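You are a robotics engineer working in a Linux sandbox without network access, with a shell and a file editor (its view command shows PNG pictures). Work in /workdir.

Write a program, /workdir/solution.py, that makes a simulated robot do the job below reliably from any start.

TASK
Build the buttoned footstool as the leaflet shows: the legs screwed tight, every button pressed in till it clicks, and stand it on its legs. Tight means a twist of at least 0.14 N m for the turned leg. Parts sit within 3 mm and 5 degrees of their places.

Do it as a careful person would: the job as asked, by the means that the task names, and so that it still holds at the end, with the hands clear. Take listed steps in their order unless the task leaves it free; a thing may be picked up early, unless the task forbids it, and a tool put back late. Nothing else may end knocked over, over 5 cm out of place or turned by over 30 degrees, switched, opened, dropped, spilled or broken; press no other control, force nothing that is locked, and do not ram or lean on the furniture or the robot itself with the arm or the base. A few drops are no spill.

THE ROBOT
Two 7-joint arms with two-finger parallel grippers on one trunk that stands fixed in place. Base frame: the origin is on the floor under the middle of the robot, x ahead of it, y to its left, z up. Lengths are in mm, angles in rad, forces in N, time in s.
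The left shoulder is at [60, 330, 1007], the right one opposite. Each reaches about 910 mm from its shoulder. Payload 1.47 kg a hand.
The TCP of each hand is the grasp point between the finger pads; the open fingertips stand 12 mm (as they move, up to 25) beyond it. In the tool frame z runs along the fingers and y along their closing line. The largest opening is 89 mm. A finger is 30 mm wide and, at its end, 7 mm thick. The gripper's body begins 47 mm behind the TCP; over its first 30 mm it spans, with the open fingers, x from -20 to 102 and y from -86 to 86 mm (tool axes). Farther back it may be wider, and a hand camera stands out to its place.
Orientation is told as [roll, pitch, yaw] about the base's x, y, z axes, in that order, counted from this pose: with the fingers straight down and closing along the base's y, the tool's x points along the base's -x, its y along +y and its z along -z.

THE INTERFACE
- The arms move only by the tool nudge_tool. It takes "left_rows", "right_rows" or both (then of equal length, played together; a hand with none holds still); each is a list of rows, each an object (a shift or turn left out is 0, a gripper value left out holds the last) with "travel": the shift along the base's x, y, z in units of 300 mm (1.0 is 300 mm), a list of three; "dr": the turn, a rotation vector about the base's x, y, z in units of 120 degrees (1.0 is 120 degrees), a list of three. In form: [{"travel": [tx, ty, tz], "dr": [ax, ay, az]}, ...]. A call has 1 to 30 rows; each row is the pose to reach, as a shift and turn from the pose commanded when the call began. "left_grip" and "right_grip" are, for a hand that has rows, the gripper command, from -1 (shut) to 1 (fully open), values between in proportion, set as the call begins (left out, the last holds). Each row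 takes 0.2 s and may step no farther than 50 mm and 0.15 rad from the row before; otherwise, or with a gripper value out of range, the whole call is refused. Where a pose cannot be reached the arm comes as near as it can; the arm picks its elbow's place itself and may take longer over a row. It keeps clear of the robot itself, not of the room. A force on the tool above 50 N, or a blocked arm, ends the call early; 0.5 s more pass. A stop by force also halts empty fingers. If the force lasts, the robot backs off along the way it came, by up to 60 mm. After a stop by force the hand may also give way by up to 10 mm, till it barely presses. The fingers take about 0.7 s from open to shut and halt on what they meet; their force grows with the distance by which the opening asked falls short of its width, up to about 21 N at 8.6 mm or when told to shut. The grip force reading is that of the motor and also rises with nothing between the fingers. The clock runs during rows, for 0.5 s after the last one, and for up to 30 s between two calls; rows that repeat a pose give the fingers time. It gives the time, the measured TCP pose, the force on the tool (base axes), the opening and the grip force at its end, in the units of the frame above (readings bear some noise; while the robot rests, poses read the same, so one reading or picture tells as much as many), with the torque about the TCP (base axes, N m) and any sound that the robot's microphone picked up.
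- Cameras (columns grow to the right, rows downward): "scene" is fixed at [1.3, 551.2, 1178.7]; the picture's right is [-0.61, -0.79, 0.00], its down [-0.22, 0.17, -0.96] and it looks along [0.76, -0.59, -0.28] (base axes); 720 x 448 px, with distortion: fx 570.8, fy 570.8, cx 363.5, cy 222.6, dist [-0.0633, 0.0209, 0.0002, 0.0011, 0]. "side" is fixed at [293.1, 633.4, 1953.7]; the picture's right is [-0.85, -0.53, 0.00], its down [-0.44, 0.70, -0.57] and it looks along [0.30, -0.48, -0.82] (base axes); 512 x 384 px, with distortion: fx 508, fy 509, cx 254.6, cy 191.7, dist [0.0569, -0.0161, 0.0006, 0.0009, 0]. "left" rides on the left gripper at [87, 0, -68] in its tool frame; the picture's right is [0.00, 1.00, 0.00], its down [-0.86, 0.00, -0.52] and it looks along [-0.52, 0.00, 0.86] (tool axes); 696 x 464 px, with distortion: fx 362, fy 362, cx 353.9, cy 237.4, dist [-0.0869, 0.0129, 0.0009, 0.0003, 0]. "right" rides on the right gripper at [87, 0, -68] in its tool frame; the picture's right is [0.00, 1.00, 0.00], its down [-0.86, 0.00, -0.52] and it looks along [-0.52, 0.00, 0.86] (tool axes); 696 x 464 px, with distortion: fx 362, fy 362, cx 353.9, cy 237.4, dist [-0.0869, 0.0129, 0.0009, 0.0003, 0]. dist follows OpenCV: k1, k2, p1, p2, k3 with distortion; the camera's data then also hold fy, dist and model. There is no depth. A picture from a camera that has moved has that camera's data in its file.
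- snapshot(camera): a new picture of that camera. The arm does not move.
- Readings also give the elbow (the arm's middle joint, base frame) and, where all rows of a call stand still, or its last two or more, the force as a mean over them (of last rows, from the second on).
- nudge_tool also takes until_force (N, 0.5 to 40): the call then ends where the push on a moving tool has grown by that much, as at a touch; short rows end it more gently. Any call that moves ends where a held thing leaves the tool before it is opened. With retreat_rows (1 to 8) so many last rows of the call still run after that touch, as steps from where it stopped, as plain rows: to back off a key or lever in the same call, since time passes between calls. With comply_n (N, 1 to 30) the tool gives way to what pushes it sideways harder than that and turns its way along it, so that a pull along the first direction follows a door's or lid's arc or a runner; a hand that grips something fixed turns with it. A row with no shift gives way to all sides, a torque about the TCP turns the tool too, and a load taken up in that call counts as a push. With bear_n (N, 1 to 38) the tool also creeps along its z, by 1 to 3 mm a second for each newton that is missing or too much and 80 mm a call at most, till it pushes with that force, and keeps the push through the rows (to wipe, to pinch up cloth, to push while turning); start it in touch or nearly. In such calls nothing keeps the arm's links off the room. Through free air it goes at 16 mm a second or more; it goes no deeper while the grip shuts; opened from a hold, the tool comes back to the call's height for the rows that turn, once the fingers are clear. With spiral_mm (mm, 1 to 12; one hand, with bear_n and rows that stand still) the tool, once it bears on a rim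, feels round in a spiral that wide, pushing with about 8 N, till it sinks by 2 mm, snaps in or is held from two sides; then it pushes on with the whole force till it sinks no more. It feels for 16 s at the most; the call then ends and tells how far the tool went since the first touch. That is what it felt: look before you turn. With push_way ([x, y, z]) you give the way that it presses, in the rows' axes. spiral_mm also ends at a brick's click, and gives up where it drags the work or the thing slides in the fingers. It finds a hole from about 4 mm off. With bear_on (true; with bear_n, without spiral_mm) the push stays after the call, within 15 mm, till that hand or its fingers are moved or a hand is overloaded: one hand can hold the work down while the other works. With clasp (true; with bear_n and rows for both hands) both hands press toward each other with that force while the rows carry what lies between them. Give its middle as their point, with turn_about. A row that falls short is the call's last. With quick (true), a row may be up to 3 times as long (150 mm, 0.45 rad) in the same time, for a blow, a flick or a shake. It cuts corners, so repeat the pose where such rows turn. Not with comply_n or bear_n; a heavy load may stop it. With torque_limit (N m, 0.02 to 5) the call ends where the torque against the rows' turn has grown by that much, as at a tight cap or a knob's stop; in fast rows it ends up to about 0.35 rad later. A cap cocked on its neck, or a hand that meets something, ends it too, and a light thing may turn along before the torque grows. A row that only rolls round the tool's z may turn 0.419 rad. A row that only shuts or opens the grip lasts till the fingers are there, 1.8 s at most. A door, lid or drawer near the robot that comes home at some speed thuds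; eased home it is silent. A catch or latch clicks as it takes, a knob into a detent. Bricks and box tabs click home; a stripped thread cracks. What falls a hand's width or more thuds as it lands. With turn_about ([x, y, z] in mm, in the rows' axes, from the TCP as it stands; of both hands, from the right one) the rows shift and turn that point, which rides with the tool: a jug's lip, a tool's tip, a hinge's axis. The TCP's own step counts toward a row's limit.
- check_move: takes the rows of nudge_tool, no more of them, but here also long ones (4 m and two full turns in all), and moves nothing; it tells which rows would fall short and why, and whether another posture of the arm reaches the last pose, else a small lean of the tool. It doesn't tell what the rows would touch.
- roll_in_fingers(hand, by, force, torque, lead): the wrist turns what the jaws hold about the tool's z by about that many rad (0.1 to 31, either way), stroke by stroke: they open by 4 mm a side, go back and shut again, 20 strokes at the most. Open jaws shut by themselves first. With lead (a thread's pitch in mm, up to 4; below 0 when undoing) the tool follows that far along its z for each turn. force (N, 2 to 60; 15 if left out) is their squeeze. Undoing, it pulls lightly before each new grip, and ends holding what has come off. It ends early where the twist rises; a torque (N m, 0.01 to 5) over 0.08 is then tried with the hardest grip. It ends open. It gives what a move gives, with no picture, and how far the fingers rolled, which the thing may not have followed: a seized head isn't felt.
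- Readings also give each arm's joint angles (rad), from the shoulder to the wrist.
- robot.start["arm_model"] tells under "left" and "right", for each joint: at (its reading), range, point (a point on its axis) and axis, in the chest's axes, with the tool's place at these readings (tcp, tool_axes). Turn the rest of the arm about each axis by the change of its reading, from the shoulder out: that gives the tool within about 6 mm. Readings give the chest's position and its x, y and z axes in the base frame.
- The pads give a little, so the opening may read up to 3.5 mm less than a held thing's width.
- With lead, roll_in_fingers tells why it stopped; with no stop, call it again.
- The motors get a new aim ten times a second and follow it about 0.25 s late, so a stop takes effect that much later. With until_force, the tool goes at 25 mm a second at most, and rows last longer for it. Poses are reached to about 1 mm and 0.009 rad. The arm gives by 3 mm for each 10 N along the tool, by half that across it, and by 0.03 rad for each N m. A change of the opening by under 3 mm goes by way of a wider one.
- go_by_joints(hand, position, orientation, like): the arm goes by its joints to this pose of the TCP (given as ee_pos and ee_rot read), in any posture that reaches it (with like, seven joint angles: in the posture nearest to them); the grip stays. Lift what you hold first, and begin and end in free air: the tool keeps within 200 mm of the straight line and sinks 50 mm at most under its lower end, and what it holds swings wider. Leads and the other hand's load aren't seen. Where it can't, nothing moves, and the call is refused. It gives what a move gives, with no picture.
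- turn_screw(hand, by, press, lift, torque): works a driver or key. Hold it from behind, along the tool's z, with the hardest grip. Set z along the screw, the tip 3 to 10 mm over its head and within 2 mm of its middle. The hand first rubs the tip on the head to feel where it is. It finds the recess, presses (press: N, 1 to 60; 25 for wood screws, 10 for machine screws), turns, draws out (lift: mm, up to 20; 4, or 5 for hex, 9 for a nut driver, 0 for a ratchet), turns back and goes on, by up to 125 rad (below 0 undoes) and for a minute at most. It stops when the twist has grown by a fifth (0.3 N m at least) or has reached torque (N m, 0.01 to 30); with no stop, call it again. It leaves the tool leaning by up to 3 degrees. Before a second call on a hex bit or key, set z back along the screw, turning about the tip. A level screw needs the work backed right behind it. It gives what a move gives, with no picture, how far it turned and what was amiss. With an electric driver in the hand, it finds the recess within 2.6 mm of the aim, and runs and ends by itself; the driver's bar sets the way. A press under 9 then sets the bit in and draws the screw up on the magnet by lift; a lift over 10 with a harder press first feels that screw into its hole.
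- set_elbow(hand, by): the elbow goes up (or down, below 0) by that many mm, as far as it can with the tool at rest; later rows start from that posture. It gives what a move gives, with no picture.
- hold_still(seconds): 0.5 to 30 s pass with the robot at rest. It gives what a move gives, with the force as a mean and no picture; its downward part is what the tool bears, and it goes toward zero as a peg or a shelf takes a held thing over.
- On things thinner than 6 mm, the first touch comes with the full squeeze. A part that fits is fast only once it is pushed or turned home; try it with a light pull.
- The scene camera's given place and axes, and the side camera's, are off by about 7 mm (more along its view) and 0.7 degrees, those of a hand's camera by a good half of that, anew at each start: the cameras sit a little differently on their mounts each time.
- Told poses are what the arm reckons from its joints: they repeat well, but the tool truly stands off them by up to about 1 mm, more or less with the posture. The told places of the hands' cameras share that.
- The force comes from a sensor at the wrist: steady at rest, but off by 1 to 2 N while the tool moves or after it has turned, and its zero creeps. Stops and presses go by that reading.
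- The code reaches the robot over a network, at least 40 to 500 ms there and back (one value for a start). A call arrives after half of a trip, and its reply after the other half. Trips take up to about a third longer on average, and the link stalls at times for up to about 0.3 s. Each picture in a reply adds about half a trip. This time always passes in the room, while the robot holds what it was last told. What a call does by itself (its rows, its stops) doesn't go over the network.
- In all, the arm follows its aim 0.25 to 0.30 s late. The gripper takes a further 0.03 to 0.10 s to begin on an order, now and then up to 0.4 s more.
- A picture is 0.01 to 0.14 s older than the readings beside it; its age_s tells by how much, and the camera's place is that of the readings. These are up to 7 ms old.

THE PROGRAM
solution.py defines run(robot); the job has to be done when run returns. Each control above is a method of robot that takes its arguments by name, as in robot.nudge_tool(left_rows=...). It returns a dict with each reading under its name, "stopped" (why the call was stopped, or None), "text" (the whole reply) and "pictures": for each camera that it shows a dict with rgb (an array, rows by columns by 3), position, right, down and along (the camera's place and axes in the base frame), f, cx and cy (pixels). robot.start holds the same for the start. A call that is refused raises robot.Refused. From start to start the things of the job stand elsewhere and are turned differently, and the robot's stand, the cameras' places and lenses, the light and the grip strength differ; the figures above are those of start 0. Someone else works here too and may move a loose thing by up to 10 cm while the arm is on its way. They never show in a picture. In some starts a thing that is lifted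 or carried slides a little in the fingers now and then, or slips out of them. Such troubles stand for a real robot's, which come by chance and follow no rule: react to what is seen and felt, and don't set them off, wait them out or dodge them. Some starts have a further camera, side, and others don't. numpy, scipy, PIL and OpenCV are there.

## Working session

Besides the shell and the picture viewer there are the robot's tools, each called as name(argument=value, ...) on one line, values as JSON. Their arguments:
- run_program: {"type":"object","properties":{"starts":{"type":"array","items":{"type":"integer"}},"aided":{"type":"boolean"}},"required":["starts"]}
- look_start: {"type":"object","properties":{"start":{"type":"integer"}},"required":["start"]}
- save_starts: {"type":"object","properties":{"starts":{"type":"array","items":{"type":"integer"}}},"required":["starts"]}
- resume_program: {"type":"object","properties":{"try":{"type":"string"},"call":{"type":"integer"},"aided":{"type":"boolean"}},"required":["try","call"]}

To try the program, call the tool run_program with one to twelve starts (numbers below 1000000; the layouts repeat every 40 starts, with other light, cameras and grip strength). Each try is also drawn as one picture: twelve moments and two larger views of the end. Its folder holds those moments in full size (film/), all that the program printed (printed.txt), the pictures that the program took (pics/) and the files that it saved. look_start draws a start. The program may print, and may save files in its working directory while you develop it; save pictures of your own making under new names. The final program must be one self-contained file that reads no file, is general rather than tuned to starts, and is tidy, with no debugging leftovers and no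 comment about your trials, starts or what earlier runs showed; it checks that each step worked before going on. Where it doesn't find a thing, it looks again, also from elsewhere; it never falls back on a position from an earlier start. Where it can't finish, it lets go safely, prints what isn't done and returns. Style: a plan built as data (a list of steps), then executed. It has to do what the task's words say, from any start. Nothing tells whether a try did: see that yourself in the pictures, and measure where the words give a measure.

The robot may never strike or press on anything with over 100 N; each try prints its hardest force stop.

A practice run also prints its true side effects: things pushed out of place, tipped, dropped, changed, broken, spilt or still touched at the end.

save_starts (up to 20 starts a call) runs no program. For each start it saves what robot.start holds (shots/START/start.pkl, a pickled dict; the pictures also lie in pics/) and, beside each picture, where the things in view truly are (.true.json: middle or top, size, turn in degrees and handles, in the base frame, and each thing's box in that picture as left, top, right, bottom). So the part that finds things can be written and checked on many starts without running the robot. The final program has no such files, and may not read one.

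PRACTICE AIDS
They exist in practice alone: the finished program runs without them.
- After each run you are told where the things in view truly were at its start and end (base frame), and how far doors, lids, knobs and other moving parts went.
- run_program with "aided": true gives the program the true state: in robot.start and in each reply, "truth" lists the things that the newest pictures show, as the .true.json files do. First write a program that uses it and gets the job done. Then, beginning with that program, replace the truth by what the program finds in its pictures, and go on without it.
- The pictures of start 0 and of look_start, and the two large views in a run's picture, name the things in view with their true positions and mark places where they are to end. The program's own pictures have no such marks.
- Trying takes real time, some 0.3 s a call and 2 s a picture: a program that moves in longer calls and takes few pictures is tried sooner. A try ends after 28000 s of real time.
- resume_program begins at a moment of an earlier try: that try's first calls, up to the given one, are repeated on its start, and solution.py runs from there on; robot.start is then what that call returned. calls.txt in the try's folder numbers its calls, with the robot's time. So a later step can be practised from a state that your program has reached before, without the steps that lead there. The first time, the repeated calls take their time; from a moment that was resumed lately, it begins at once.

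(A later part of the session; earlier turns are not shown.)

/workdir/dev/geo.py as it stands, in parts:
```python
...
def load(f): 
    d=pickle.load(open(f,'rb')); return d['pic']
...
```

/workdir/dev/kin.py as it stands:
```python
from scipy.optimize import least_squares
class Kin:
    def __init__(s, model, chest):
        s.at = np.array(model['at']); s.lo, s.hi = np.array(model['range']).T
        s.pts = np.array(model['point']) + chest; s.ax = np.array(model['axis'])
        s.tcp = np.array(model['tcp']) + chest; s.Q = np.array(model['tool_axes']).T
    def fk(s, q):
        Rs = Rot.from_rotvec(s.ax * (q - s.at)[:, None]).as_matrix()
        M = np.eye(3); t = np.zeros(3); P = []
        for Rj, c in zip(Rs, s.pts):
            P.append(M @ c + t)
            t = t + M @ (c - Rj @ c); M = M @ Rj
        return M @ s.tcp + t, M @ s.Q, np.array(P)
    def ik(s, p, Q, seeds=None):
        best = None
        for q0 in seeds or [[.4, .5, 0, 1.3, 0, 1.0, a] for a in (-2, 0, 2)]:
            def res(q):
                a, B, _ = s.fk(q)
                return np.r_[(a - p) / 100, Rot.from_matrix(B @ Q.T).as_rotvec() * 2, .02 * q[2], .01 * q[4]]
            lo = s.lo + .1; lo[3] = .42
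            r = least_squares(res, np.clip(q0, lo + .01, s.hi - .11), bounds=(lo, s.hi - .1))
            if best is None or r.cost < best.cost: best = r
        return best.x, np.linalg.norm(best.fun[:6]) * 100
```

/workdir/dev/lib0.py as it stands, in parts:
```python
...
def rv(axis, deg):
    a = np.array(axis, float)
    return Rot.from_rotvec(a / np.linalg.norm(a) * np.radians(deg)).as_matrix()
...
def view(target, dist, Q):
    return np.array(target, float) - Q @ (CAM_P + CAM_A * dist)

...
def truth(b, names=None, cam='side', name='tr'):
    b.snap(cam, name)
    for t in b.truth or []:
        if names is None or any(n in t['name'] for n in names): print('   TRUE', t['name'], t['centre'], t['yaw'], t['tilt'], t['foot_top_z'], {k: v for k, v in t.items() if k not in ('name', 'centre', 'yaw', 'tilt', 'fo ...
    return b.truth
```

View /workdir/my/a.png

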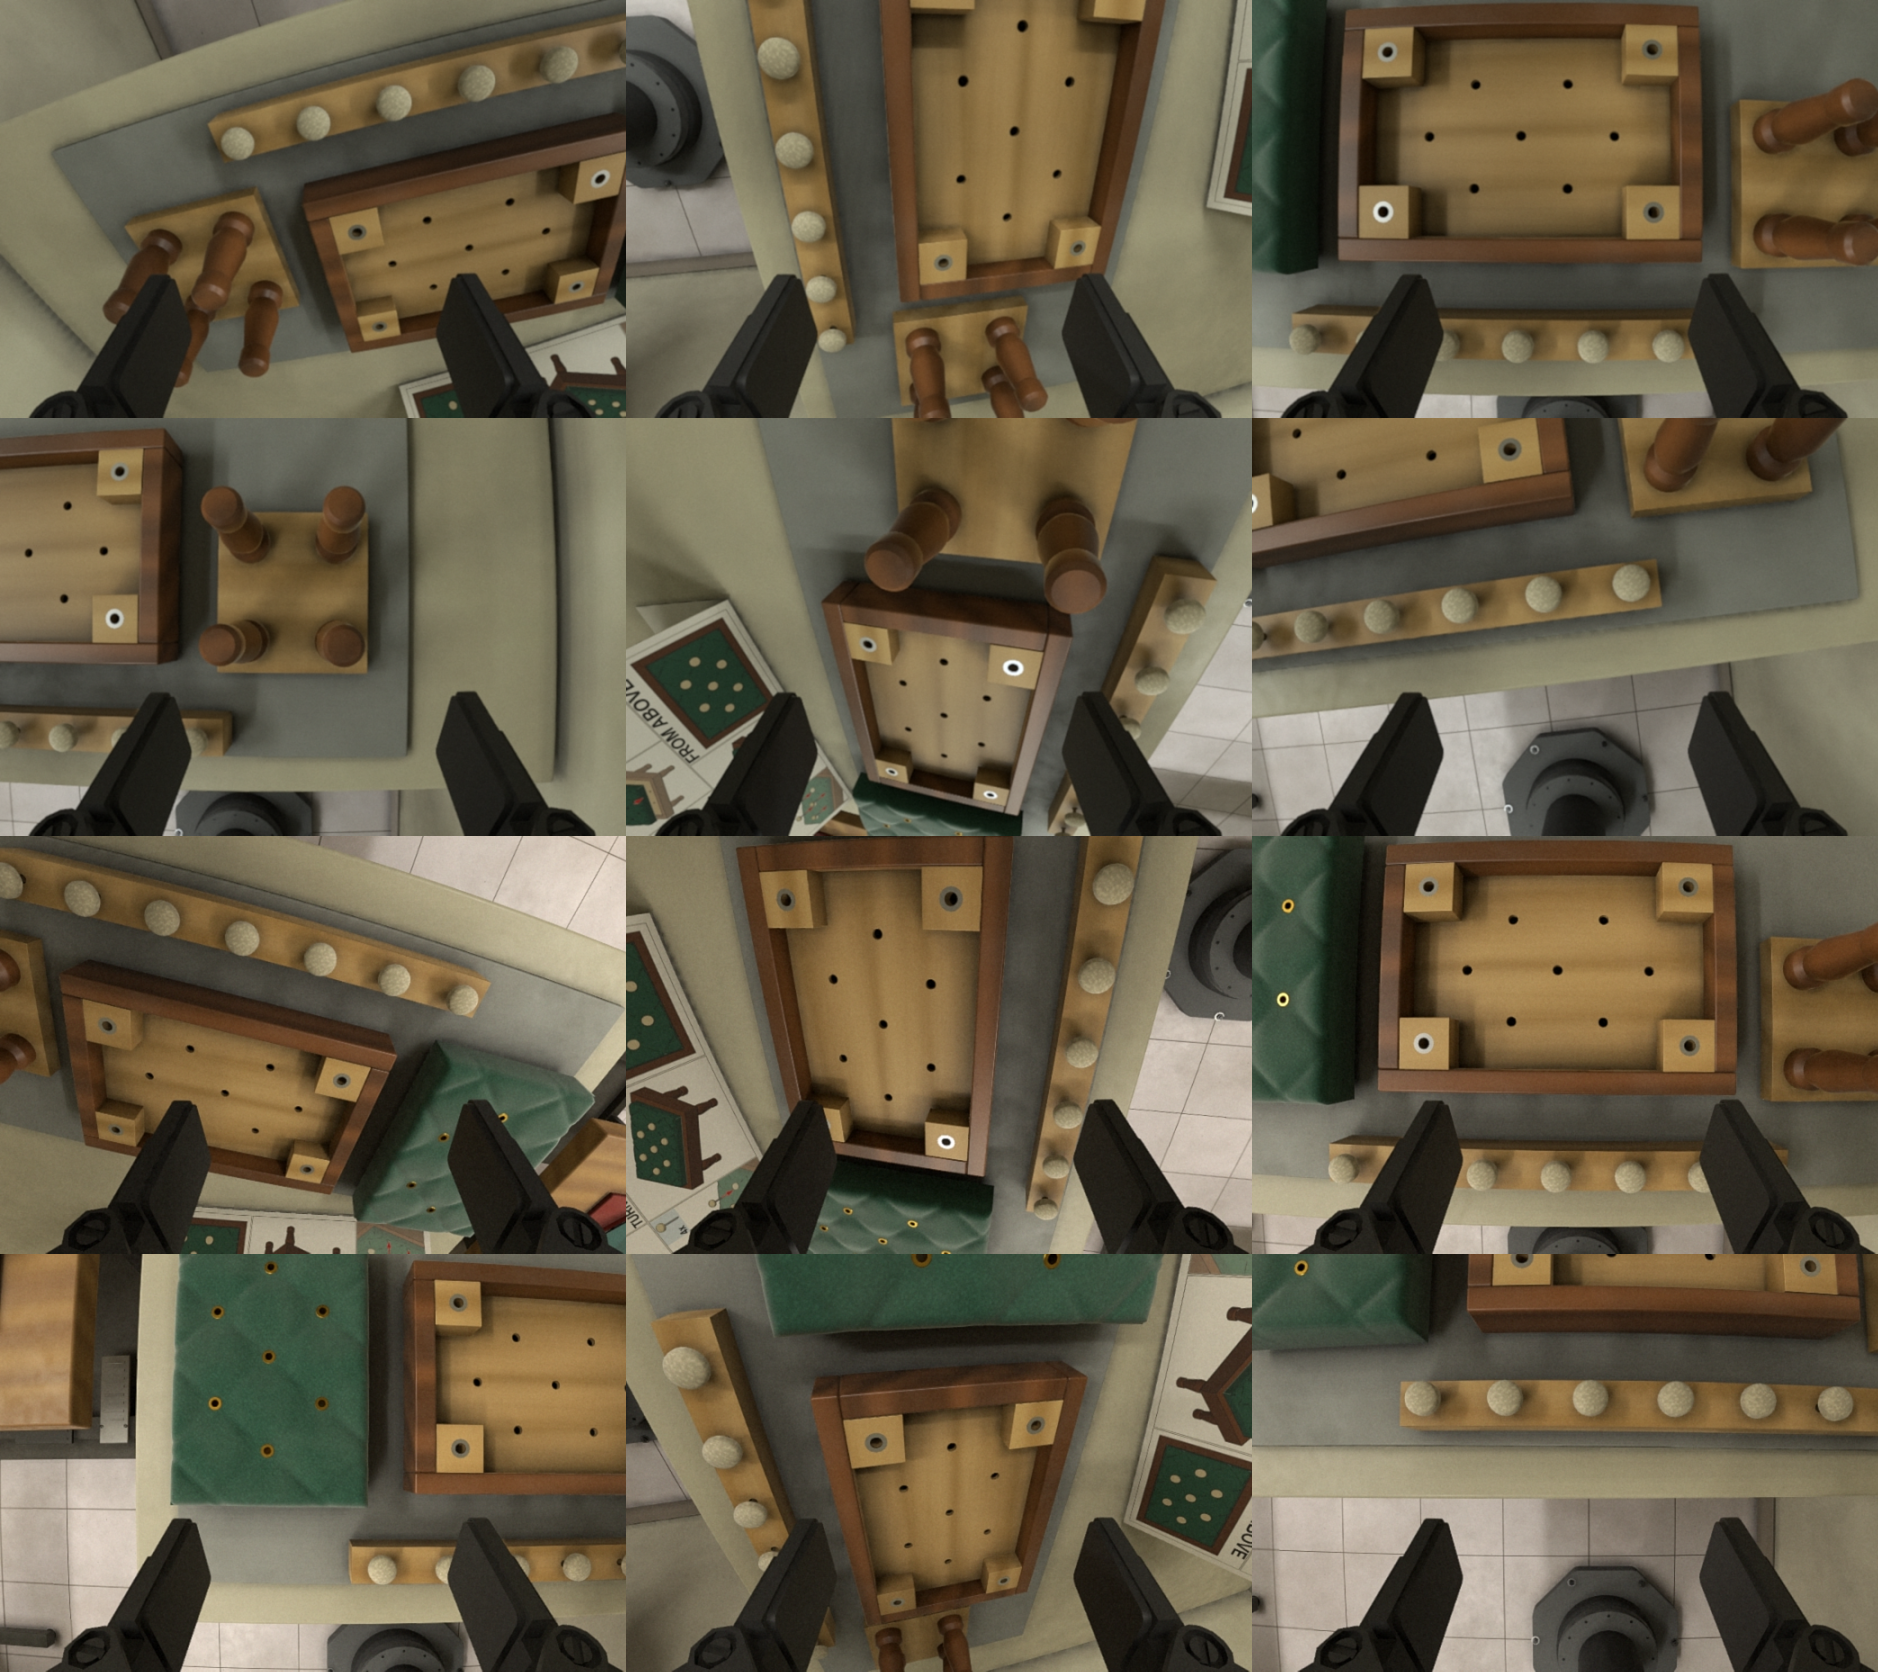

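```bash
cd /workdir
cat > dev/vis.py <<'EOF'
class View:
    """One picture with its camera, corrected for how the camera sits on its mount."""

    def __init__(self, picture, mount=None):
        self.picture = picture
        self.rgb = np.asarray(picture["rgb"], np.float32)
        self.log = np.log(self.rgb + 8)
        self.focal = np.array([picture["f"], picture.get("fy", picture["f"])])
        self.middle = np.array([picture["cx"], picture["cy"]])
        self.dist = np.array(picture.get("dist", np.zeros(5)), float)
        self.remount(np.zeros(6) if mount is None else mount)

    def remount(self, mount):
        axes = np.array([self.picture[k] for k in ("right", "down", "along")], float).T
        self.origin = np.array(self.picture["position"], float) + axes @ mount[:3]
        self.axes = axes @ Rot.from_rotvec(mount[3:]).as_matrix()

    def project(self, points):
        local = (np.asarray(points, float) - self.origin) @ self.axes
        depth = np.maximum(local[..., 2], 1e-3)
        x, y = np.clip(local[..., 0] / depth, -2, 2), np.clip(local[..., 1] / depth, -2, 2)
        k1, k2, p1, p2, k3 = self.dist
        r = x * x + y * y
        gain = 1 + r * (k1 + r * (k2 + r * k3))
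        bent = np.stack([x * gain + 2 * p1 * x * y + p2 * (r + 2 * x * x),
                         y * gain + p1 * (r + 2 * y * y) + 2 * p2 * x * y], -1)
        return bent * self.focal + self.middle

    def rays(self, pixels):
        lens = np.array([[self.focal[0], 0, self.middle[0]], [0, self.focal[1], self.middle[1]], [0, 0, 1]])
        flat = cv2.undistortPointsIter(np.array(pixels, float).reshape(-1, 1, 2), lens, self.dist,
                                       None, None, (3, 50, 1e-9)).reshape(-1, 2)
        return np.c_[flat, np.ones(len(flat))] @ self.axes.T

    def on_plane(self, pixels, point, normal=(0, 0, 1)):
        rays = self.rays(pixels)
        return self.origin + rays * (np.dot(point - self.origin, normal) / (rays @ normal))[:, None]

    def shows(self, points, margin=3):
        uv = self.project(points)
        return np.all((uv > margin) & (uv < np.array(self.rgb.shape[1::-1]) - 1 - margin), axis=-1)

    def sample(self, image, points):
        uv = self.project(points).astype(np.float32)
        return cv2.remap(image, uv[..., 0], uv[..., 1], cv2.INTER_LINEAR, borderMode=cv2.BORDER_REPLICATE)

    def spots(self):
        """Small dark dots: their pixels, and whether green cloth surrounds each."""
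        grey = cv2.GaussianBlur(self.rgb.max(2), (0, 0), 0.8) + 8
        around = cv2.morphologyEx(grey, cv2.MORPH_CLOSE, cv2.getStructuringElement(cv2.MORPH_ELLIPSE, (25, 25)))
        smooth = cv2.medianBlur(self.rgb.astype(np.uint8), 31).astype(float)
        dark = grey < 0.62 * np.minimum(around, smooth.max(2) + 8)
        _, _, stats, centres = cv2.connectedComponentsWithStats(dark.astype(np.uint8))
        w, h, area = stats[1:, 2:].T
        keep = (area >= 5) & (area > 0.5 * w * h) & (np.maximum(w, h) < np.minimum(26, 2.6 * np.minimum(w, h)))
        pixels = centres[1:][keep]
        colour = smooth[pixels[:, 1].astype(int), pixels[:, 0].astype(int)]
        return pixels, colour[:, 1] > 1.12 * colour[:, 0]

    def disc(self, point, axes, radius, search):
        """Pixel of the round mark near a point on a surface, or None."""
        step = radius / 8
        reach = int((1.6 * radius + search) / step) + 1
        line = np.arange(-reach, reach + 1) * step
        grid = point + line[None, :, None] * axes[:, 0] + line[:, None, None] * axes[:, 1]
        patch = self.sample(self.log, grid)
        change = patch - np.median(patch, axis=(0, 1))
        level = change.mean(2)
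        odd = np.hypot(level, 2.5 * np.linalg.norm(change - level[..., None], axis=2))
        odd = np.clip((odd - 0.15) / 0.4, 0, 1).astype(np.float32)
        r = np.hypot(*np.mgrid[-13:14, -13:14])
        inner = np.clip(8.5 - r, 0, 1)
        outer = np.clip(13.5 - r, 0, 1) - inner
        score = cv2.matchTemplate(odd, (inner / inner.sum() - outer / outer.sum()).astype(np.float32), cv2.TM_CCORR)
        row, col = np.unravel_index(score.argmax(), score.shape)
        if score[row, col] < 0.5:
            return None
        weight = odd[row:row + 27, col:col + 27] * np.clip(12.5 - r, 0, 1)
        if odd[row:row + 27, col:col + 27][(r > 12) & (r < 13.5)].mean() > 0.12:
            return None
        centre = (grid[row:row + 27, col:col + 27] * weight[..., None]).sum((0, 1)) / weight.sum()
        rim = centre + 1.4 * radius * np.r_[axes.T[:2], -axes.T[:2]]
        return self.project(centre) if self.shows(rim, 1).all() else None


def find_pattern(view, green):
    """Middle and heading of a level set of the seven button holes, or None."""
    pixels, on_green = view.spots()
    pixels = pixels[on_green == green]
    if len(pixels) < 6:
        return None
    rays = view.rays(pixels)
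    rays = rays[rays[:, 2] < -0.3]
    dots = (rays[:, 0] + 1j * rays[:, 1]) / -rays[:, 2]
    model = HOLES[:, 0] + 1j * HOLES[:, 1]
    best, found = 4.5, None
    for a in dots:
        for b in dots:
            scale = (b - a) / model[1]
            if not 1 / 700 < abs(scale) < 1 / 90:
                continue
            miss = np.abs((dots[None] - a) / scale - model[:, None]).min(1)
            score = np.clip(1 - (miss / 7) ** 2, 0, 1).sum()
            if score > best and (miss < 7).sum() >= 6:
                best, found = score, (view.origin + np.array([a.real, a.imag, -1]) / abs(scale), np.angle(scale))
    return found
EOF
cat > dev/t1.py <<'EOF'
exec(open('dev/lib0.py').read()); exec(open('dev/kin.py').read()); exec(open('dev/vis.py').read())
import glob
np.set_printoptions(precision=2,suppress=True,linewidth=160)
def holes(a,b,c): return np.array([[0,0],[a,0],[-a,0],[b,c],[b,-c],[-b,c],[-b,-c]],float)
HOLES=holes(77,39,44)
def model(g): return np.r_[np.c_[holes(*g[:3]),np.full(7,g[3])],[[x*g[4],y*g[5],0] for x in(1,-1) for y in (1,-1)]]
g0=np.array([77,39,44,-25,103,63.])
for d in sorted(glob.glob('runs/007*')):
    T=pickle.load(open(d+'/truth.pkl','rb'))
    obs=[]
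    for hi,h in enumerate((L,R)):
        for i in range(6):
            v=View(pickle.load(open(f'{d}/{h}{i}.pkl','rb'))['pic'])
            f=find_pattern(v,False)
            if f is None: continue
            yaw=f[1]%np.pi; A=rv([0,0,1],np.degrees(yaw)); c=f[0]+[0,0,25]
            X=model(g0)@A.T+c
            px=[v.disc(x,A,3.6 if k<7 else 7.5,4) for k,x in enumerate(X)]
            ok=[k for k in range(11) if px[k] is not None]
            obs.append((hi,v,ok,np.array([px[k] for k in ok]),i))
    def res(x,free):
        X=model(x[16:] if free else G)@rv([0,0,1],x[3]).T+x[:3]; r=[]
        for hi,v,ok,px,i in obs:
            v.remount(x[4+6*hi:10+6*hi]*[1,1,1,.01,.01,.01]); r.append((v.project(X[ok])-px).ravel())
        return np.r_[np.concatenate(r),x[4:16]/np.tile([4,4,4,.7,.7,.7],2)*.7]
    r=least_squares(res,np.r_[c,np.degrees(yaw),np.zeros(12),g0],args=(1,),loss='soft_l1')
    print(d[-7:],[(o[4],len(o[2])) for o in obs],'rms %.2f'%r.fun[:-12].std(),'\n  ',r.x[:4]-np.r_[T[0]['centre'],90],r.x[16:],r.x[4:16])
EOF
python3 dev/t1.py
```

```text
_start0 [(0, 10), (1, 10), (2, 11), (3, 8), (4, 11), (0, 11), (1, 9), (2, 11), (4, 11)] rms 0.37 
   [-0.34  0.09 19.19 -0.69] [ 75.45  37.76  42.74 -22.25 101.34  61.56] [-3.66  4.12  1.01  0.12 -0.64  0.44  2.32  1.1   6.18  0.08  0.38  0.6 ]
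_start1 [(0, 10), (1, 11), (2, 11), (3, 8), (4, 11), (0, 11), (1, 8), (2, 11), (3, 8), (4, 11)] rms 0.36 
   [-0.31 -0.62 20.3   0.12] [ 76.02  38.02  43.06 -22.51 102.12  62.03] [ 1.94  0.78  7.02 -0.02 -0.58 -0.02  0.42  2.1  -1.12 -0.72  0.56  0.3 ]
start10 [(0, 11), (1, 10), (2, 11), (3, 8), (4, 11), (0, 10), (1, 11), (2, 11), (3, 8), (4, 11)] rms 0.23 
   [-0.7  -0.35 20.05 -3.09] [ 76.02  38.    43.04 -22.53 102.05  62.03] [-1.63  0.41 -2.61 -0.03  0.01 -0.67 -2.5  -1.7  -3.25  0.19 -0.25 -0.07]
start12 [(0, 11), (1, 10), (2, 11), (3, 11), (4, 11), (0, 10), (1, 9), (2, 11), (4, 11)] rms 0.25 
   [ 0.68  0.94 20.7  -1.49] [ 76.06  38.02  43.05 -22.52 102.14  62.06] [-0.94 -0.33 -3.75 -0.29  0.5   0.46  7.01 -1.79 -3.54 -0.55  0.06 -0.42]
start15 [(1, 9), (2, 11), (3, 11), (4, 11), (0, 10), (1, 10), (2, 11), (3, 9), (4, 11)] rms 1.12 
   [-1.05  0.53 21.65 -3.25] [ 75.97  37.97  43.04 -22.58 101.98  62.  ] [ 0.12 -1.38 -0.87  0.31 -0.04  0.12  0.85 -2.1  -3.96 -0.37  0.45  0.17]
_start2 [(0, 11), (1, 9), (2, 11), (4, 11), (0, 11), (1, 11), (2, 11), (3, 8), (4, 11)] rms 0.46 
   [-0.57 -0.34 19.33  0.65] [ 75.38  37.71  42.67 -22.28 101.34  61.49] [-0.01 -5.63  3.23 -0.36  0.13 -0.08  3.3   0.34 -4.26  0.06  0.47  0.83]
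_start5 [(0, 11), (1, 10), (2, 11), (3, 7), (4, 11), (0, 10), (1, 10), (2, 11), (3, 8), (4, 11)] rms 0.27 
   [-0.    0.58 20.32  2.5 ] [ 75.8   37.89  42.95 -22.43 101.78  61.86] [-3.1  -5.52 -2.72  0.04  0.11 -0.22  1.88  3.15  3.95  0.35 -0.3  -0.12]
_start6 [(0, 11), (1, 9), (2, 11), (3, 11), (4, 11), (0, 10), (1, 11), (2, 11), (3, 9), (4, 11)] rms 0.49 
   [ 0.86  0.65 19.34 -1.63] [ 75.73  37.86  42.9  -22.42 101.72  61.83] [-0.66 -2.05 -5.44 -0.9  -0.14  1.    1.26 -0.7  -3.67  0.65 -0.59  0.27]
```

```bash
cd /workdir; cat > dev/t2.py <<'EOF'
exec(open('dev/lib0.py').read()); exec(open('dev/kin.py').read()); exec(open('dev/vis.py').read())
M={L:np.array([-3.66,4.12,1.01,.0012,-.0064,.0044]),R:np.array([2.32,1.1,6.18,.0008,.0038,.006])}
ims=[]
for f,h,c,s,zr in (('003_start0/leg2',R,[658,-259.3,787],6,(-20,95)),('004_start0/a2',L,[678,-78,829.5],6,(-20,95)),('003_start0/leg2',R,[578.4,-86,819],12,(-50,7.5))):
    v=View(pickle.load(open(f'runs/{f}.pkl','rb'))['pic'],M[h]); c=np.array(c,float)
    e=np.cross(c-v.origin,[0,0,1]); e/=np.linalg.norm(e)
    Z,X=np.meshgrid(np.arange(zr[1],zr[0],-1/s),np.arange(-25,25,1/s),indexing='ij')
    im=v.sample(v.rgb,c+X[...,None]*e+Z[...,None]*np.array([0,0,1]))[...,::-1]
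    im=np.ascontiguousarray((255*(im/255.)**.7).astype(np.uint8))[:690]
    for z in range(zr[0],int(zr[1]),5):
        cv2.putText(im,str(z),(0,int((zr[1]-z)*s)+4),0,.35,(0,255,255))
        for x in range(-20,21,5): cv2.circle(im,((x+25)*s,int((zr[1]-z)*s)),1,(0,255,255),-1)
    ims.append(im); print(v.origin)
cv2.imwrite('my/a.png',np.hstack(ims))
EOF
python3 dev/t2.py
```

```text
[ 399.069036 -219.461884  807.622884]
[460.648836  40.631615 860.287477]
[ 399.069036 -219.461884  807.622884]
```

View /workdir/my/a.png

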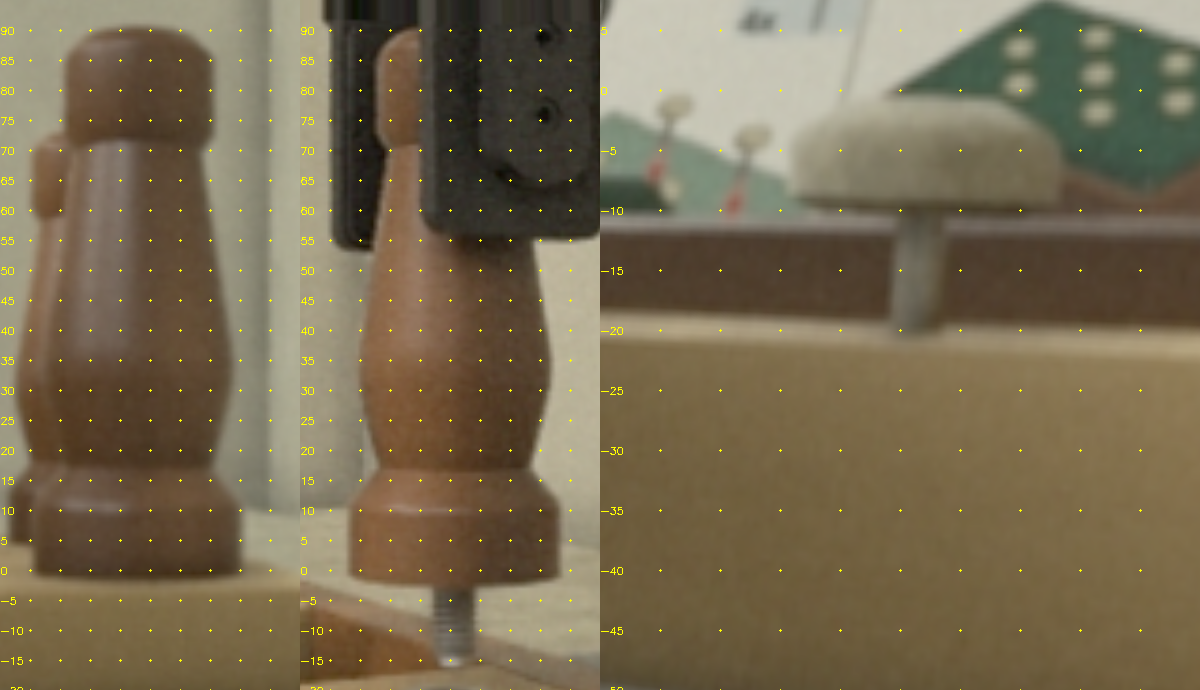

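```bash
cd /workdir
cat > dev/shape.py <<'EOF'
class Turned:
    """A round part, given as (height, radius) pairs along its axis."""

    def __init__(self, profile):
        self.profile = np.array(profile, float)
        self.angles = np.linspace(0, 2 * np.pi, 72, endpoint=False)
        length = np.r_[0, np.cumsum(np.linalg.norm(np.diff(self.profile, axis=0), axis=1))]
        marks = np.union1d(length, np.arange(0, length[-1], 1.5))
        self.dense = np.c_[np.interp(marks, length, self.profile[:, 0]), np.interp(marks, length, self.profile[:, 1])]

    def rings(self, profile, base, axis):
        circle = np.c_[np.cos(self.angles), np.sin(self.angles)] @ across(axis).T
        return base + profile[:, :1, None] * axis + profile[:, 1:, None] * circle

    def outline(self, view, base, axis):
        """Pixels along the silhouette, their outward normals and the surface points behind them."""
        rings = view.project(self.rings(self.profile, base, axis))
        corner = rings.min((0, 1)) - 2
        size = rings.max((0, 1)) + 2 - corner
        zoom = min(6, 900 / size.max())
        mask = np.zeros((size[::-1] * zoom).astype(int), np.uint8)
        for pair in zip(rings, rings[1:]):
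            hull = cv2.convexHull(np.round((np.vstack(pair) - corner) * zoom * 16).astype(np.int32))
            cv2.fillConvexPoly(mask, hull, 1, shift=4)
        line = max(cv2.findContours(mask, cv2.RETR_EXTERNAL, cv2.CHAIN_APPROX_NONE)[0], key=len)[:, 0]
        line = gaussian_filter1d(line / zoom + corner, 4, axis=0, mode="wrap")
        along = (np.roll(line, -4, 0) - np.roll(line, 4, 0))[::int(2 * zoom) + 1]
        pixels = line[::int(2 * zoom) + 1]
        normals = np.c_[-along[:, 1], along[:, 0]] / (np.linalg.norm(along, axis=1)[:, None] + 1e-9)
        surface = self.rings(self.dense, base, axis).reshape(-1, 3)
        return pixels, normals, surface[cKDTree(view.project(surface)).query(pixels)[1]]

    def fit(self, views, base, axis, shift, tilt=(), pivot=0.0, reach=4.0):
        """Moves the part onto the edges in the views.

        shift and tilt list the ways in which it may move and turn, each as long as is likely.
        Returns its base, its axis and the share of the outline that lies on an edge.
        """
        shift, tilt = np.reshape(shift, (-1, 3)), np.reshape(tilt, (-1, 3))
        amounts = np.zeros(len(shift) + len(tilt))
        share = 0.0

        def placed():
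            centre = base + pivot * axis + amounts[:len(shift)] @ shift
            return centre, Rot.from_rotvec(amounts[len(shift):] @ tilt).apply(axis)

        for span in reach * np.array([1, 1, 0.7, 0.5, 0.3, 0.2, 0.2]):
            centre, now = placed()
            slopes, offsets, weights, limits = [], [], [], []
            for view in views:
                if not view.shows(centre, -150):
                    continue
                pixels, normals, points = self.outline(view, centre - pivot * now, now)
                seen = view.clear(pixels)
                if seen.sum() < 8:
                    continue
                pixels, normals, points = pixels[seen], normals[seen], points[seen]
                limit = max(2.5, span * view.focal[0] / np.linalg.norm(centre - view.origin))
                offset, weight = view.edges(pixels, normals, limit)
                motions = list(shift) + [np.cross(way, points - centre) for way in tilt]
                here = view.project(points)
                slopes.append(np.array([((view.project(points + 0.01 * m) - here) * normals).sum(1) * 100
                                        for m in motions]).T)
                offsets.append(offset)
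                weights.append(weight)
                limits.append(np.full(len(offset), limit))
            if not slopes:
                return base, axis, 0.0
            slope, offset, weight, limit = map(np.concatenate, (slopes, offsets, weights, limits))
            change = np.zeros(len(amounts))
            for width in (1, 0.5, 0.3, 0.3):
                trust = 0.15 * weight / (1 + ((offset - slope @ change) / (width * limit)) ** 2)
                change = np.linalg.solve((slope.T * trust) @ slope + np.eye(len(amounts)),
                                         (slope.T * trust) @ offset - amounts)
            amounts += change
            share = np.mean((np.abs(offset - slope @ change) < 1.5) & (weight > 0.3))
        centre, now = placed()
        return centre - pivot * now, now, share


def unit(vector):
    return np.asarray(vector, float) / np.linalg.norm(vector)


def across(axis):
    first = unit(np.cross(axis, np.eye(3)[np.abs(axis).argmin()]))
    return np.c_[first, np.cross(axis, first)]


def _edges(self, pixels, normals, limit):
    """Offset along each normal to the best colour edge, and how distinct it is."""
    steps = np.arange(-np.ceil(limit) - 3, np.ceil(limit) + 3.1, 0.25)
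    uv = (pixels[:, None] + steps[None, :, None] * normals[:, None]).astype(np.float32)
    strip = cv2.remap(self.log, uv[..., 0], uv[..., 1], cv2.INTER_LINEAR, borderMode=cv2.BORDER_REPLICATE)
    change = gaussian_filter1d(gaussian_filter1d(strip, 0.7, axis=0), 4, axis=1, order=1) * 4
    level = change.mean(2)
    power = np.hypot(level, 3 * np.linalg.norm(change - level[..., None], axis=2))
    best = (power * np.clip(1 - 0.5 * (steps / limit) ** 2, 0, 1)).argmax(1)
    return steps[best], np.clip(power[np.arange(len(best)), best] / 0.12, 0, 1) ** 2
View.edges=_edges
def _clear(self,px):
    m=cv2.dilate(((cv2.blur(self.rgb,(3,3)).max(2)<32)).astype(np.uint8),np.ones((7,7)))
    ok=np.all((px>4)&(px<[691,459]),axis=1); q=np.clip(px,0,[695,463]).astype(int)
    return ok&(m[q[:,1],q[:,0]]==0)
View.clear=_clear
from scipy.ndimage import gaussian_filter1d
from scipy.spatial import cKDTree
LEG=Turned([(0,17.5),(12,17.5),(17.5,12.5),(26,14.9),(35,15.8),(50,14),(70.5,10.7),(73,12.6),(85,12.6),(90,9)])
HEAD=Turned([(-9,11.3),(-4,11.3),(-2.3,9),(-1,6),(0,3)])
EOF
cat > dev/t3.py <<'EOF'
for f in ('lib0','kin','vis','shape'): exec(open(f'dev/{f}.py').read())
import glob,time
np.set_printoptions(precision=2,suppress=True,linewidth=200)
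HOLES=np.array([[0,0],[76,0],[-76,0],[38,43],[38,-43],[-38,43],[-38,-43]],float)
MOD=np.r_[np.c_[HOLES,np.full(7,-22.5)],[[x*102,y*62,0] for x in(1,-1) for y in (1,-1)]]
Z=np.array([0,0,1.]); rng=np.random.default_rng(0); out={}
for d in sorted(glob.glob('runs/007*')):
    T=pickle.load(open(d+'/truth.pkl','rb')); obs=[]; V={}
    for hi,h in enumerate((L,R)):
        for i in range(5):
            v=V[h,i]=View(pickle.load(open(f'{d}/{h}{i}.pkl','rb'))['pic'])
            f=find_pattern(v,False)
            if f is None: continue
            yaw=f[1]%np.pi; A=rv([0,0,1],np.degrees(yaw)); c=f[0]+[0,0,22.5]
            px=[v.disc(x,A,3.6 if k<7 else 7.5,4) for k,x in enumerate(MOD@A.T+c)]
            ok=[k for k in range(11) if px[k] is not None]
            obs.append((hi,v,ok,np.array([px[k] for k in ok]),i))
    def res(x):
        X=MOD@rv([0,0,1],x[3]).T+x[:3]; r=[]
        for hi,v,ok,px,i in obs:
            v.remount(x[4+6*hi:10+6*hi]*[1,1,1,.01,.01,.01]); r.append((v.project(X[ok])-px).ravel())
        return np.r_[np.concatenate(r),x[4:16]/np.tile([4,4,4,.7,.7,.7],2)*.7]
    x=least_squares(res,np.r_[c,np.degrees(yaw),np.zeros(12)],loss='soft_l1').x
    out[d]=x
    for (h,i),v in V.items(): v.remount(x[4+6*(h==R):10+6*(h==R)]*[1,1,1,.01,.01,.01])
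    E=[];t0=time.time()
    for t in T:
        if 'leg' in t['name']:
            c=np.r_[t['centre'][:2],787]
            b,a,s=LEG.fit([V[R,i] for i in (0,3,4)],c+rng.uniform(-3,3,3),Z,np.eye(3)*5); E.append(np.r_[b-c,s])
    B=[]
    for t in T:
        if 'button' in t['name']:
            c=np.r_[t['centre'][:2],819]
            b,a,s=HEAD.fit([V[h,i] for i in (0,1) for h in (L,R)],c+rng.uniform(-3,3,3),Z,np.eye(3)*5); B.append(np.r_[b-c,s])
    print(d[-7:],'leg',np.mean(E,0),np.std(E,0),'but',np.mean(B,0),np.std(B,0),'%.1f'%(time.time()-t0))
    for h in (L,R):
        v=V[h,2]; F=x[:3]; cols=[]
        for P in ([F[0]+20,F[1]+10,787],[F[0]-91,F[1],809],[F[0]-130,F[1],769],[F[0]-162,F[1],819],[F[0]-225,F[1],760]):
            u=v.project(P).astype(int); c=v.rgb[u[1]-2:u[1]+3,u[0]-2:u[0]+3].mean((0,1)); cols.append('%3d %.2f %.2f'%(c[1],c[0]/c[1],c[1]/c[2]))
        print('     ',' | '.join(cols))
pickle.dump(out,open('dev/ba.pkl','wb'))
EOF
python3 dev/t3.py
```

```text
_start0 leg [ 0.54  0.8  -0.17  0.88] [0.75 0.71 1.24 0.06] but [ 0.85 -0.49 -0.04  0.93] [0.4  0.91 0.39 0.03] 4.2
      135 1.25 1.63 |  72 1.55 1.64 |  69 1.04 1.16 | 155 1.08 1.30 | 153 1.06 1.28
      113 1.22 1.59 |  60 1.48 1.61 |  65 0.99 1.13 | 128 1.05 1.29 | 125 1.03 1.26
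_start1 leg [-0.23 -0.45  1.6   0.95] [0.27 0.18 0.32 0.04] but [-0.23 -1.64  0.58  0.97] [0.41 0.22 0.54 0.04] 4.1
      139 1.24 1.55 |  76 1.52 1.61 |  84 1.02 1.10 | 166 1.07 1.24 | 153 1.06 1.22
      119 1.31 1.60 |  63 1.62 1.68 |  75 1.08 1.13 | 142 1.12 1.29 | 128 1.12 1.27
start10 leg [-1.   -0.34  1.32  0.98] [0.07 0.26 0.23 0.  ] but [-0.88 -1.04  0.19  0.96] [0.46 0.23 0.33 0.05] 4.1
      133 1.28 1.61 |  70 1.59 1.70 |  69 1.08 1.13 | 130 1.12 1.30 | 143 1.10 1.25
      110 1.26 1.58 |  56 1.53 1.68 |  63 1.02 1.11 | 104 1.09 1.30 | 109 1.06 1.26
start12 leg [0.19 0.38 1.71 0.91] [0.28 0.29 0.54 0.07] but [ 1.02 -0.24  0.92  0.91] [0.33 0.14 0.22 0.05] 3.9
      163 1.19 1.42 |  89 1.48 1.42 |  91 1.00 1.02 | 173 1.05 1.14 |  55 0.99 0.96
      140 1.24 1.45 |  79 1.52 1.43 |  86 1.05 1.04 | 152 1.10 1.18 | 100 1.02 0.98
start15 leg [-1.42  0.48  1.75  0.94] [0.29 0.26 0.5  0.04] but [-1.24  0.16  1.92  0.92] [0.26 0.34 0.77 0.1 ] 3.4
      110 1.29 1.59 |  57 1.56 1.70 |  60 1.06 1.11 |  95 1.13 1.27 | 111 1.09 1.22
      106 1.23 1.54 |  55 1.53 1.66 |  63 1.00 1.08 | 108 1.08 1.24 | 113 1.05 1.21
_start2 leg [-1.29  0.49 -0.    0.83] [0.76 0.61 0.5  0.21] but [0.05 0.37 1.02 0.87] [0.56 0.84 0.32 0.09] 3.9
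      135 1.24 1.49 |  71 1.57 1.56 |  68 1.05 1.07 | 165 1.08 1.17 |  58 1.03 1.01
      139 1.22 1.51 |  82 1.52 1.52 |  80 1.02 1.06 | 185 1.06 1.17 |  76 1.00 1.02
_start5 leg [0.42 0.74 0.77 0.95] [0.22 0.34 1.19 0.03] but [ 0.59 -0.24  0.18  0.96] [0.41 0.42 0.4  0.07] 3.9
      123 1.28 1.52 |  64 1.59 1.61 |  70 1.06 1.07 | 156 1.10 1.18 | 112 1.10 1.18
      111 1.24 1.50 |  58 1.53 1.61 |  66 1.01 1.04 | 152 1.05 1.16 | 106 1.05 1.17
_start6 leg [0.95 1.4  0.14 0.88] [0.31 0.4  0.88 0.13] but [ 1.3   0.44 -0.65  0.9 ] [0.33 0.33 0.63 0.06] 4.1
      126 1.20 1.57 |  66 1.52 1.62 |  60 1.01 1.12 | 142 1.05 1.23 |  29 1.05 1.10
      121 1.22 1.64 |  72 1.50 1.65 |  68 1.01 1.15 | 153 1.05 1.26 |  64 0.98 1.11
```

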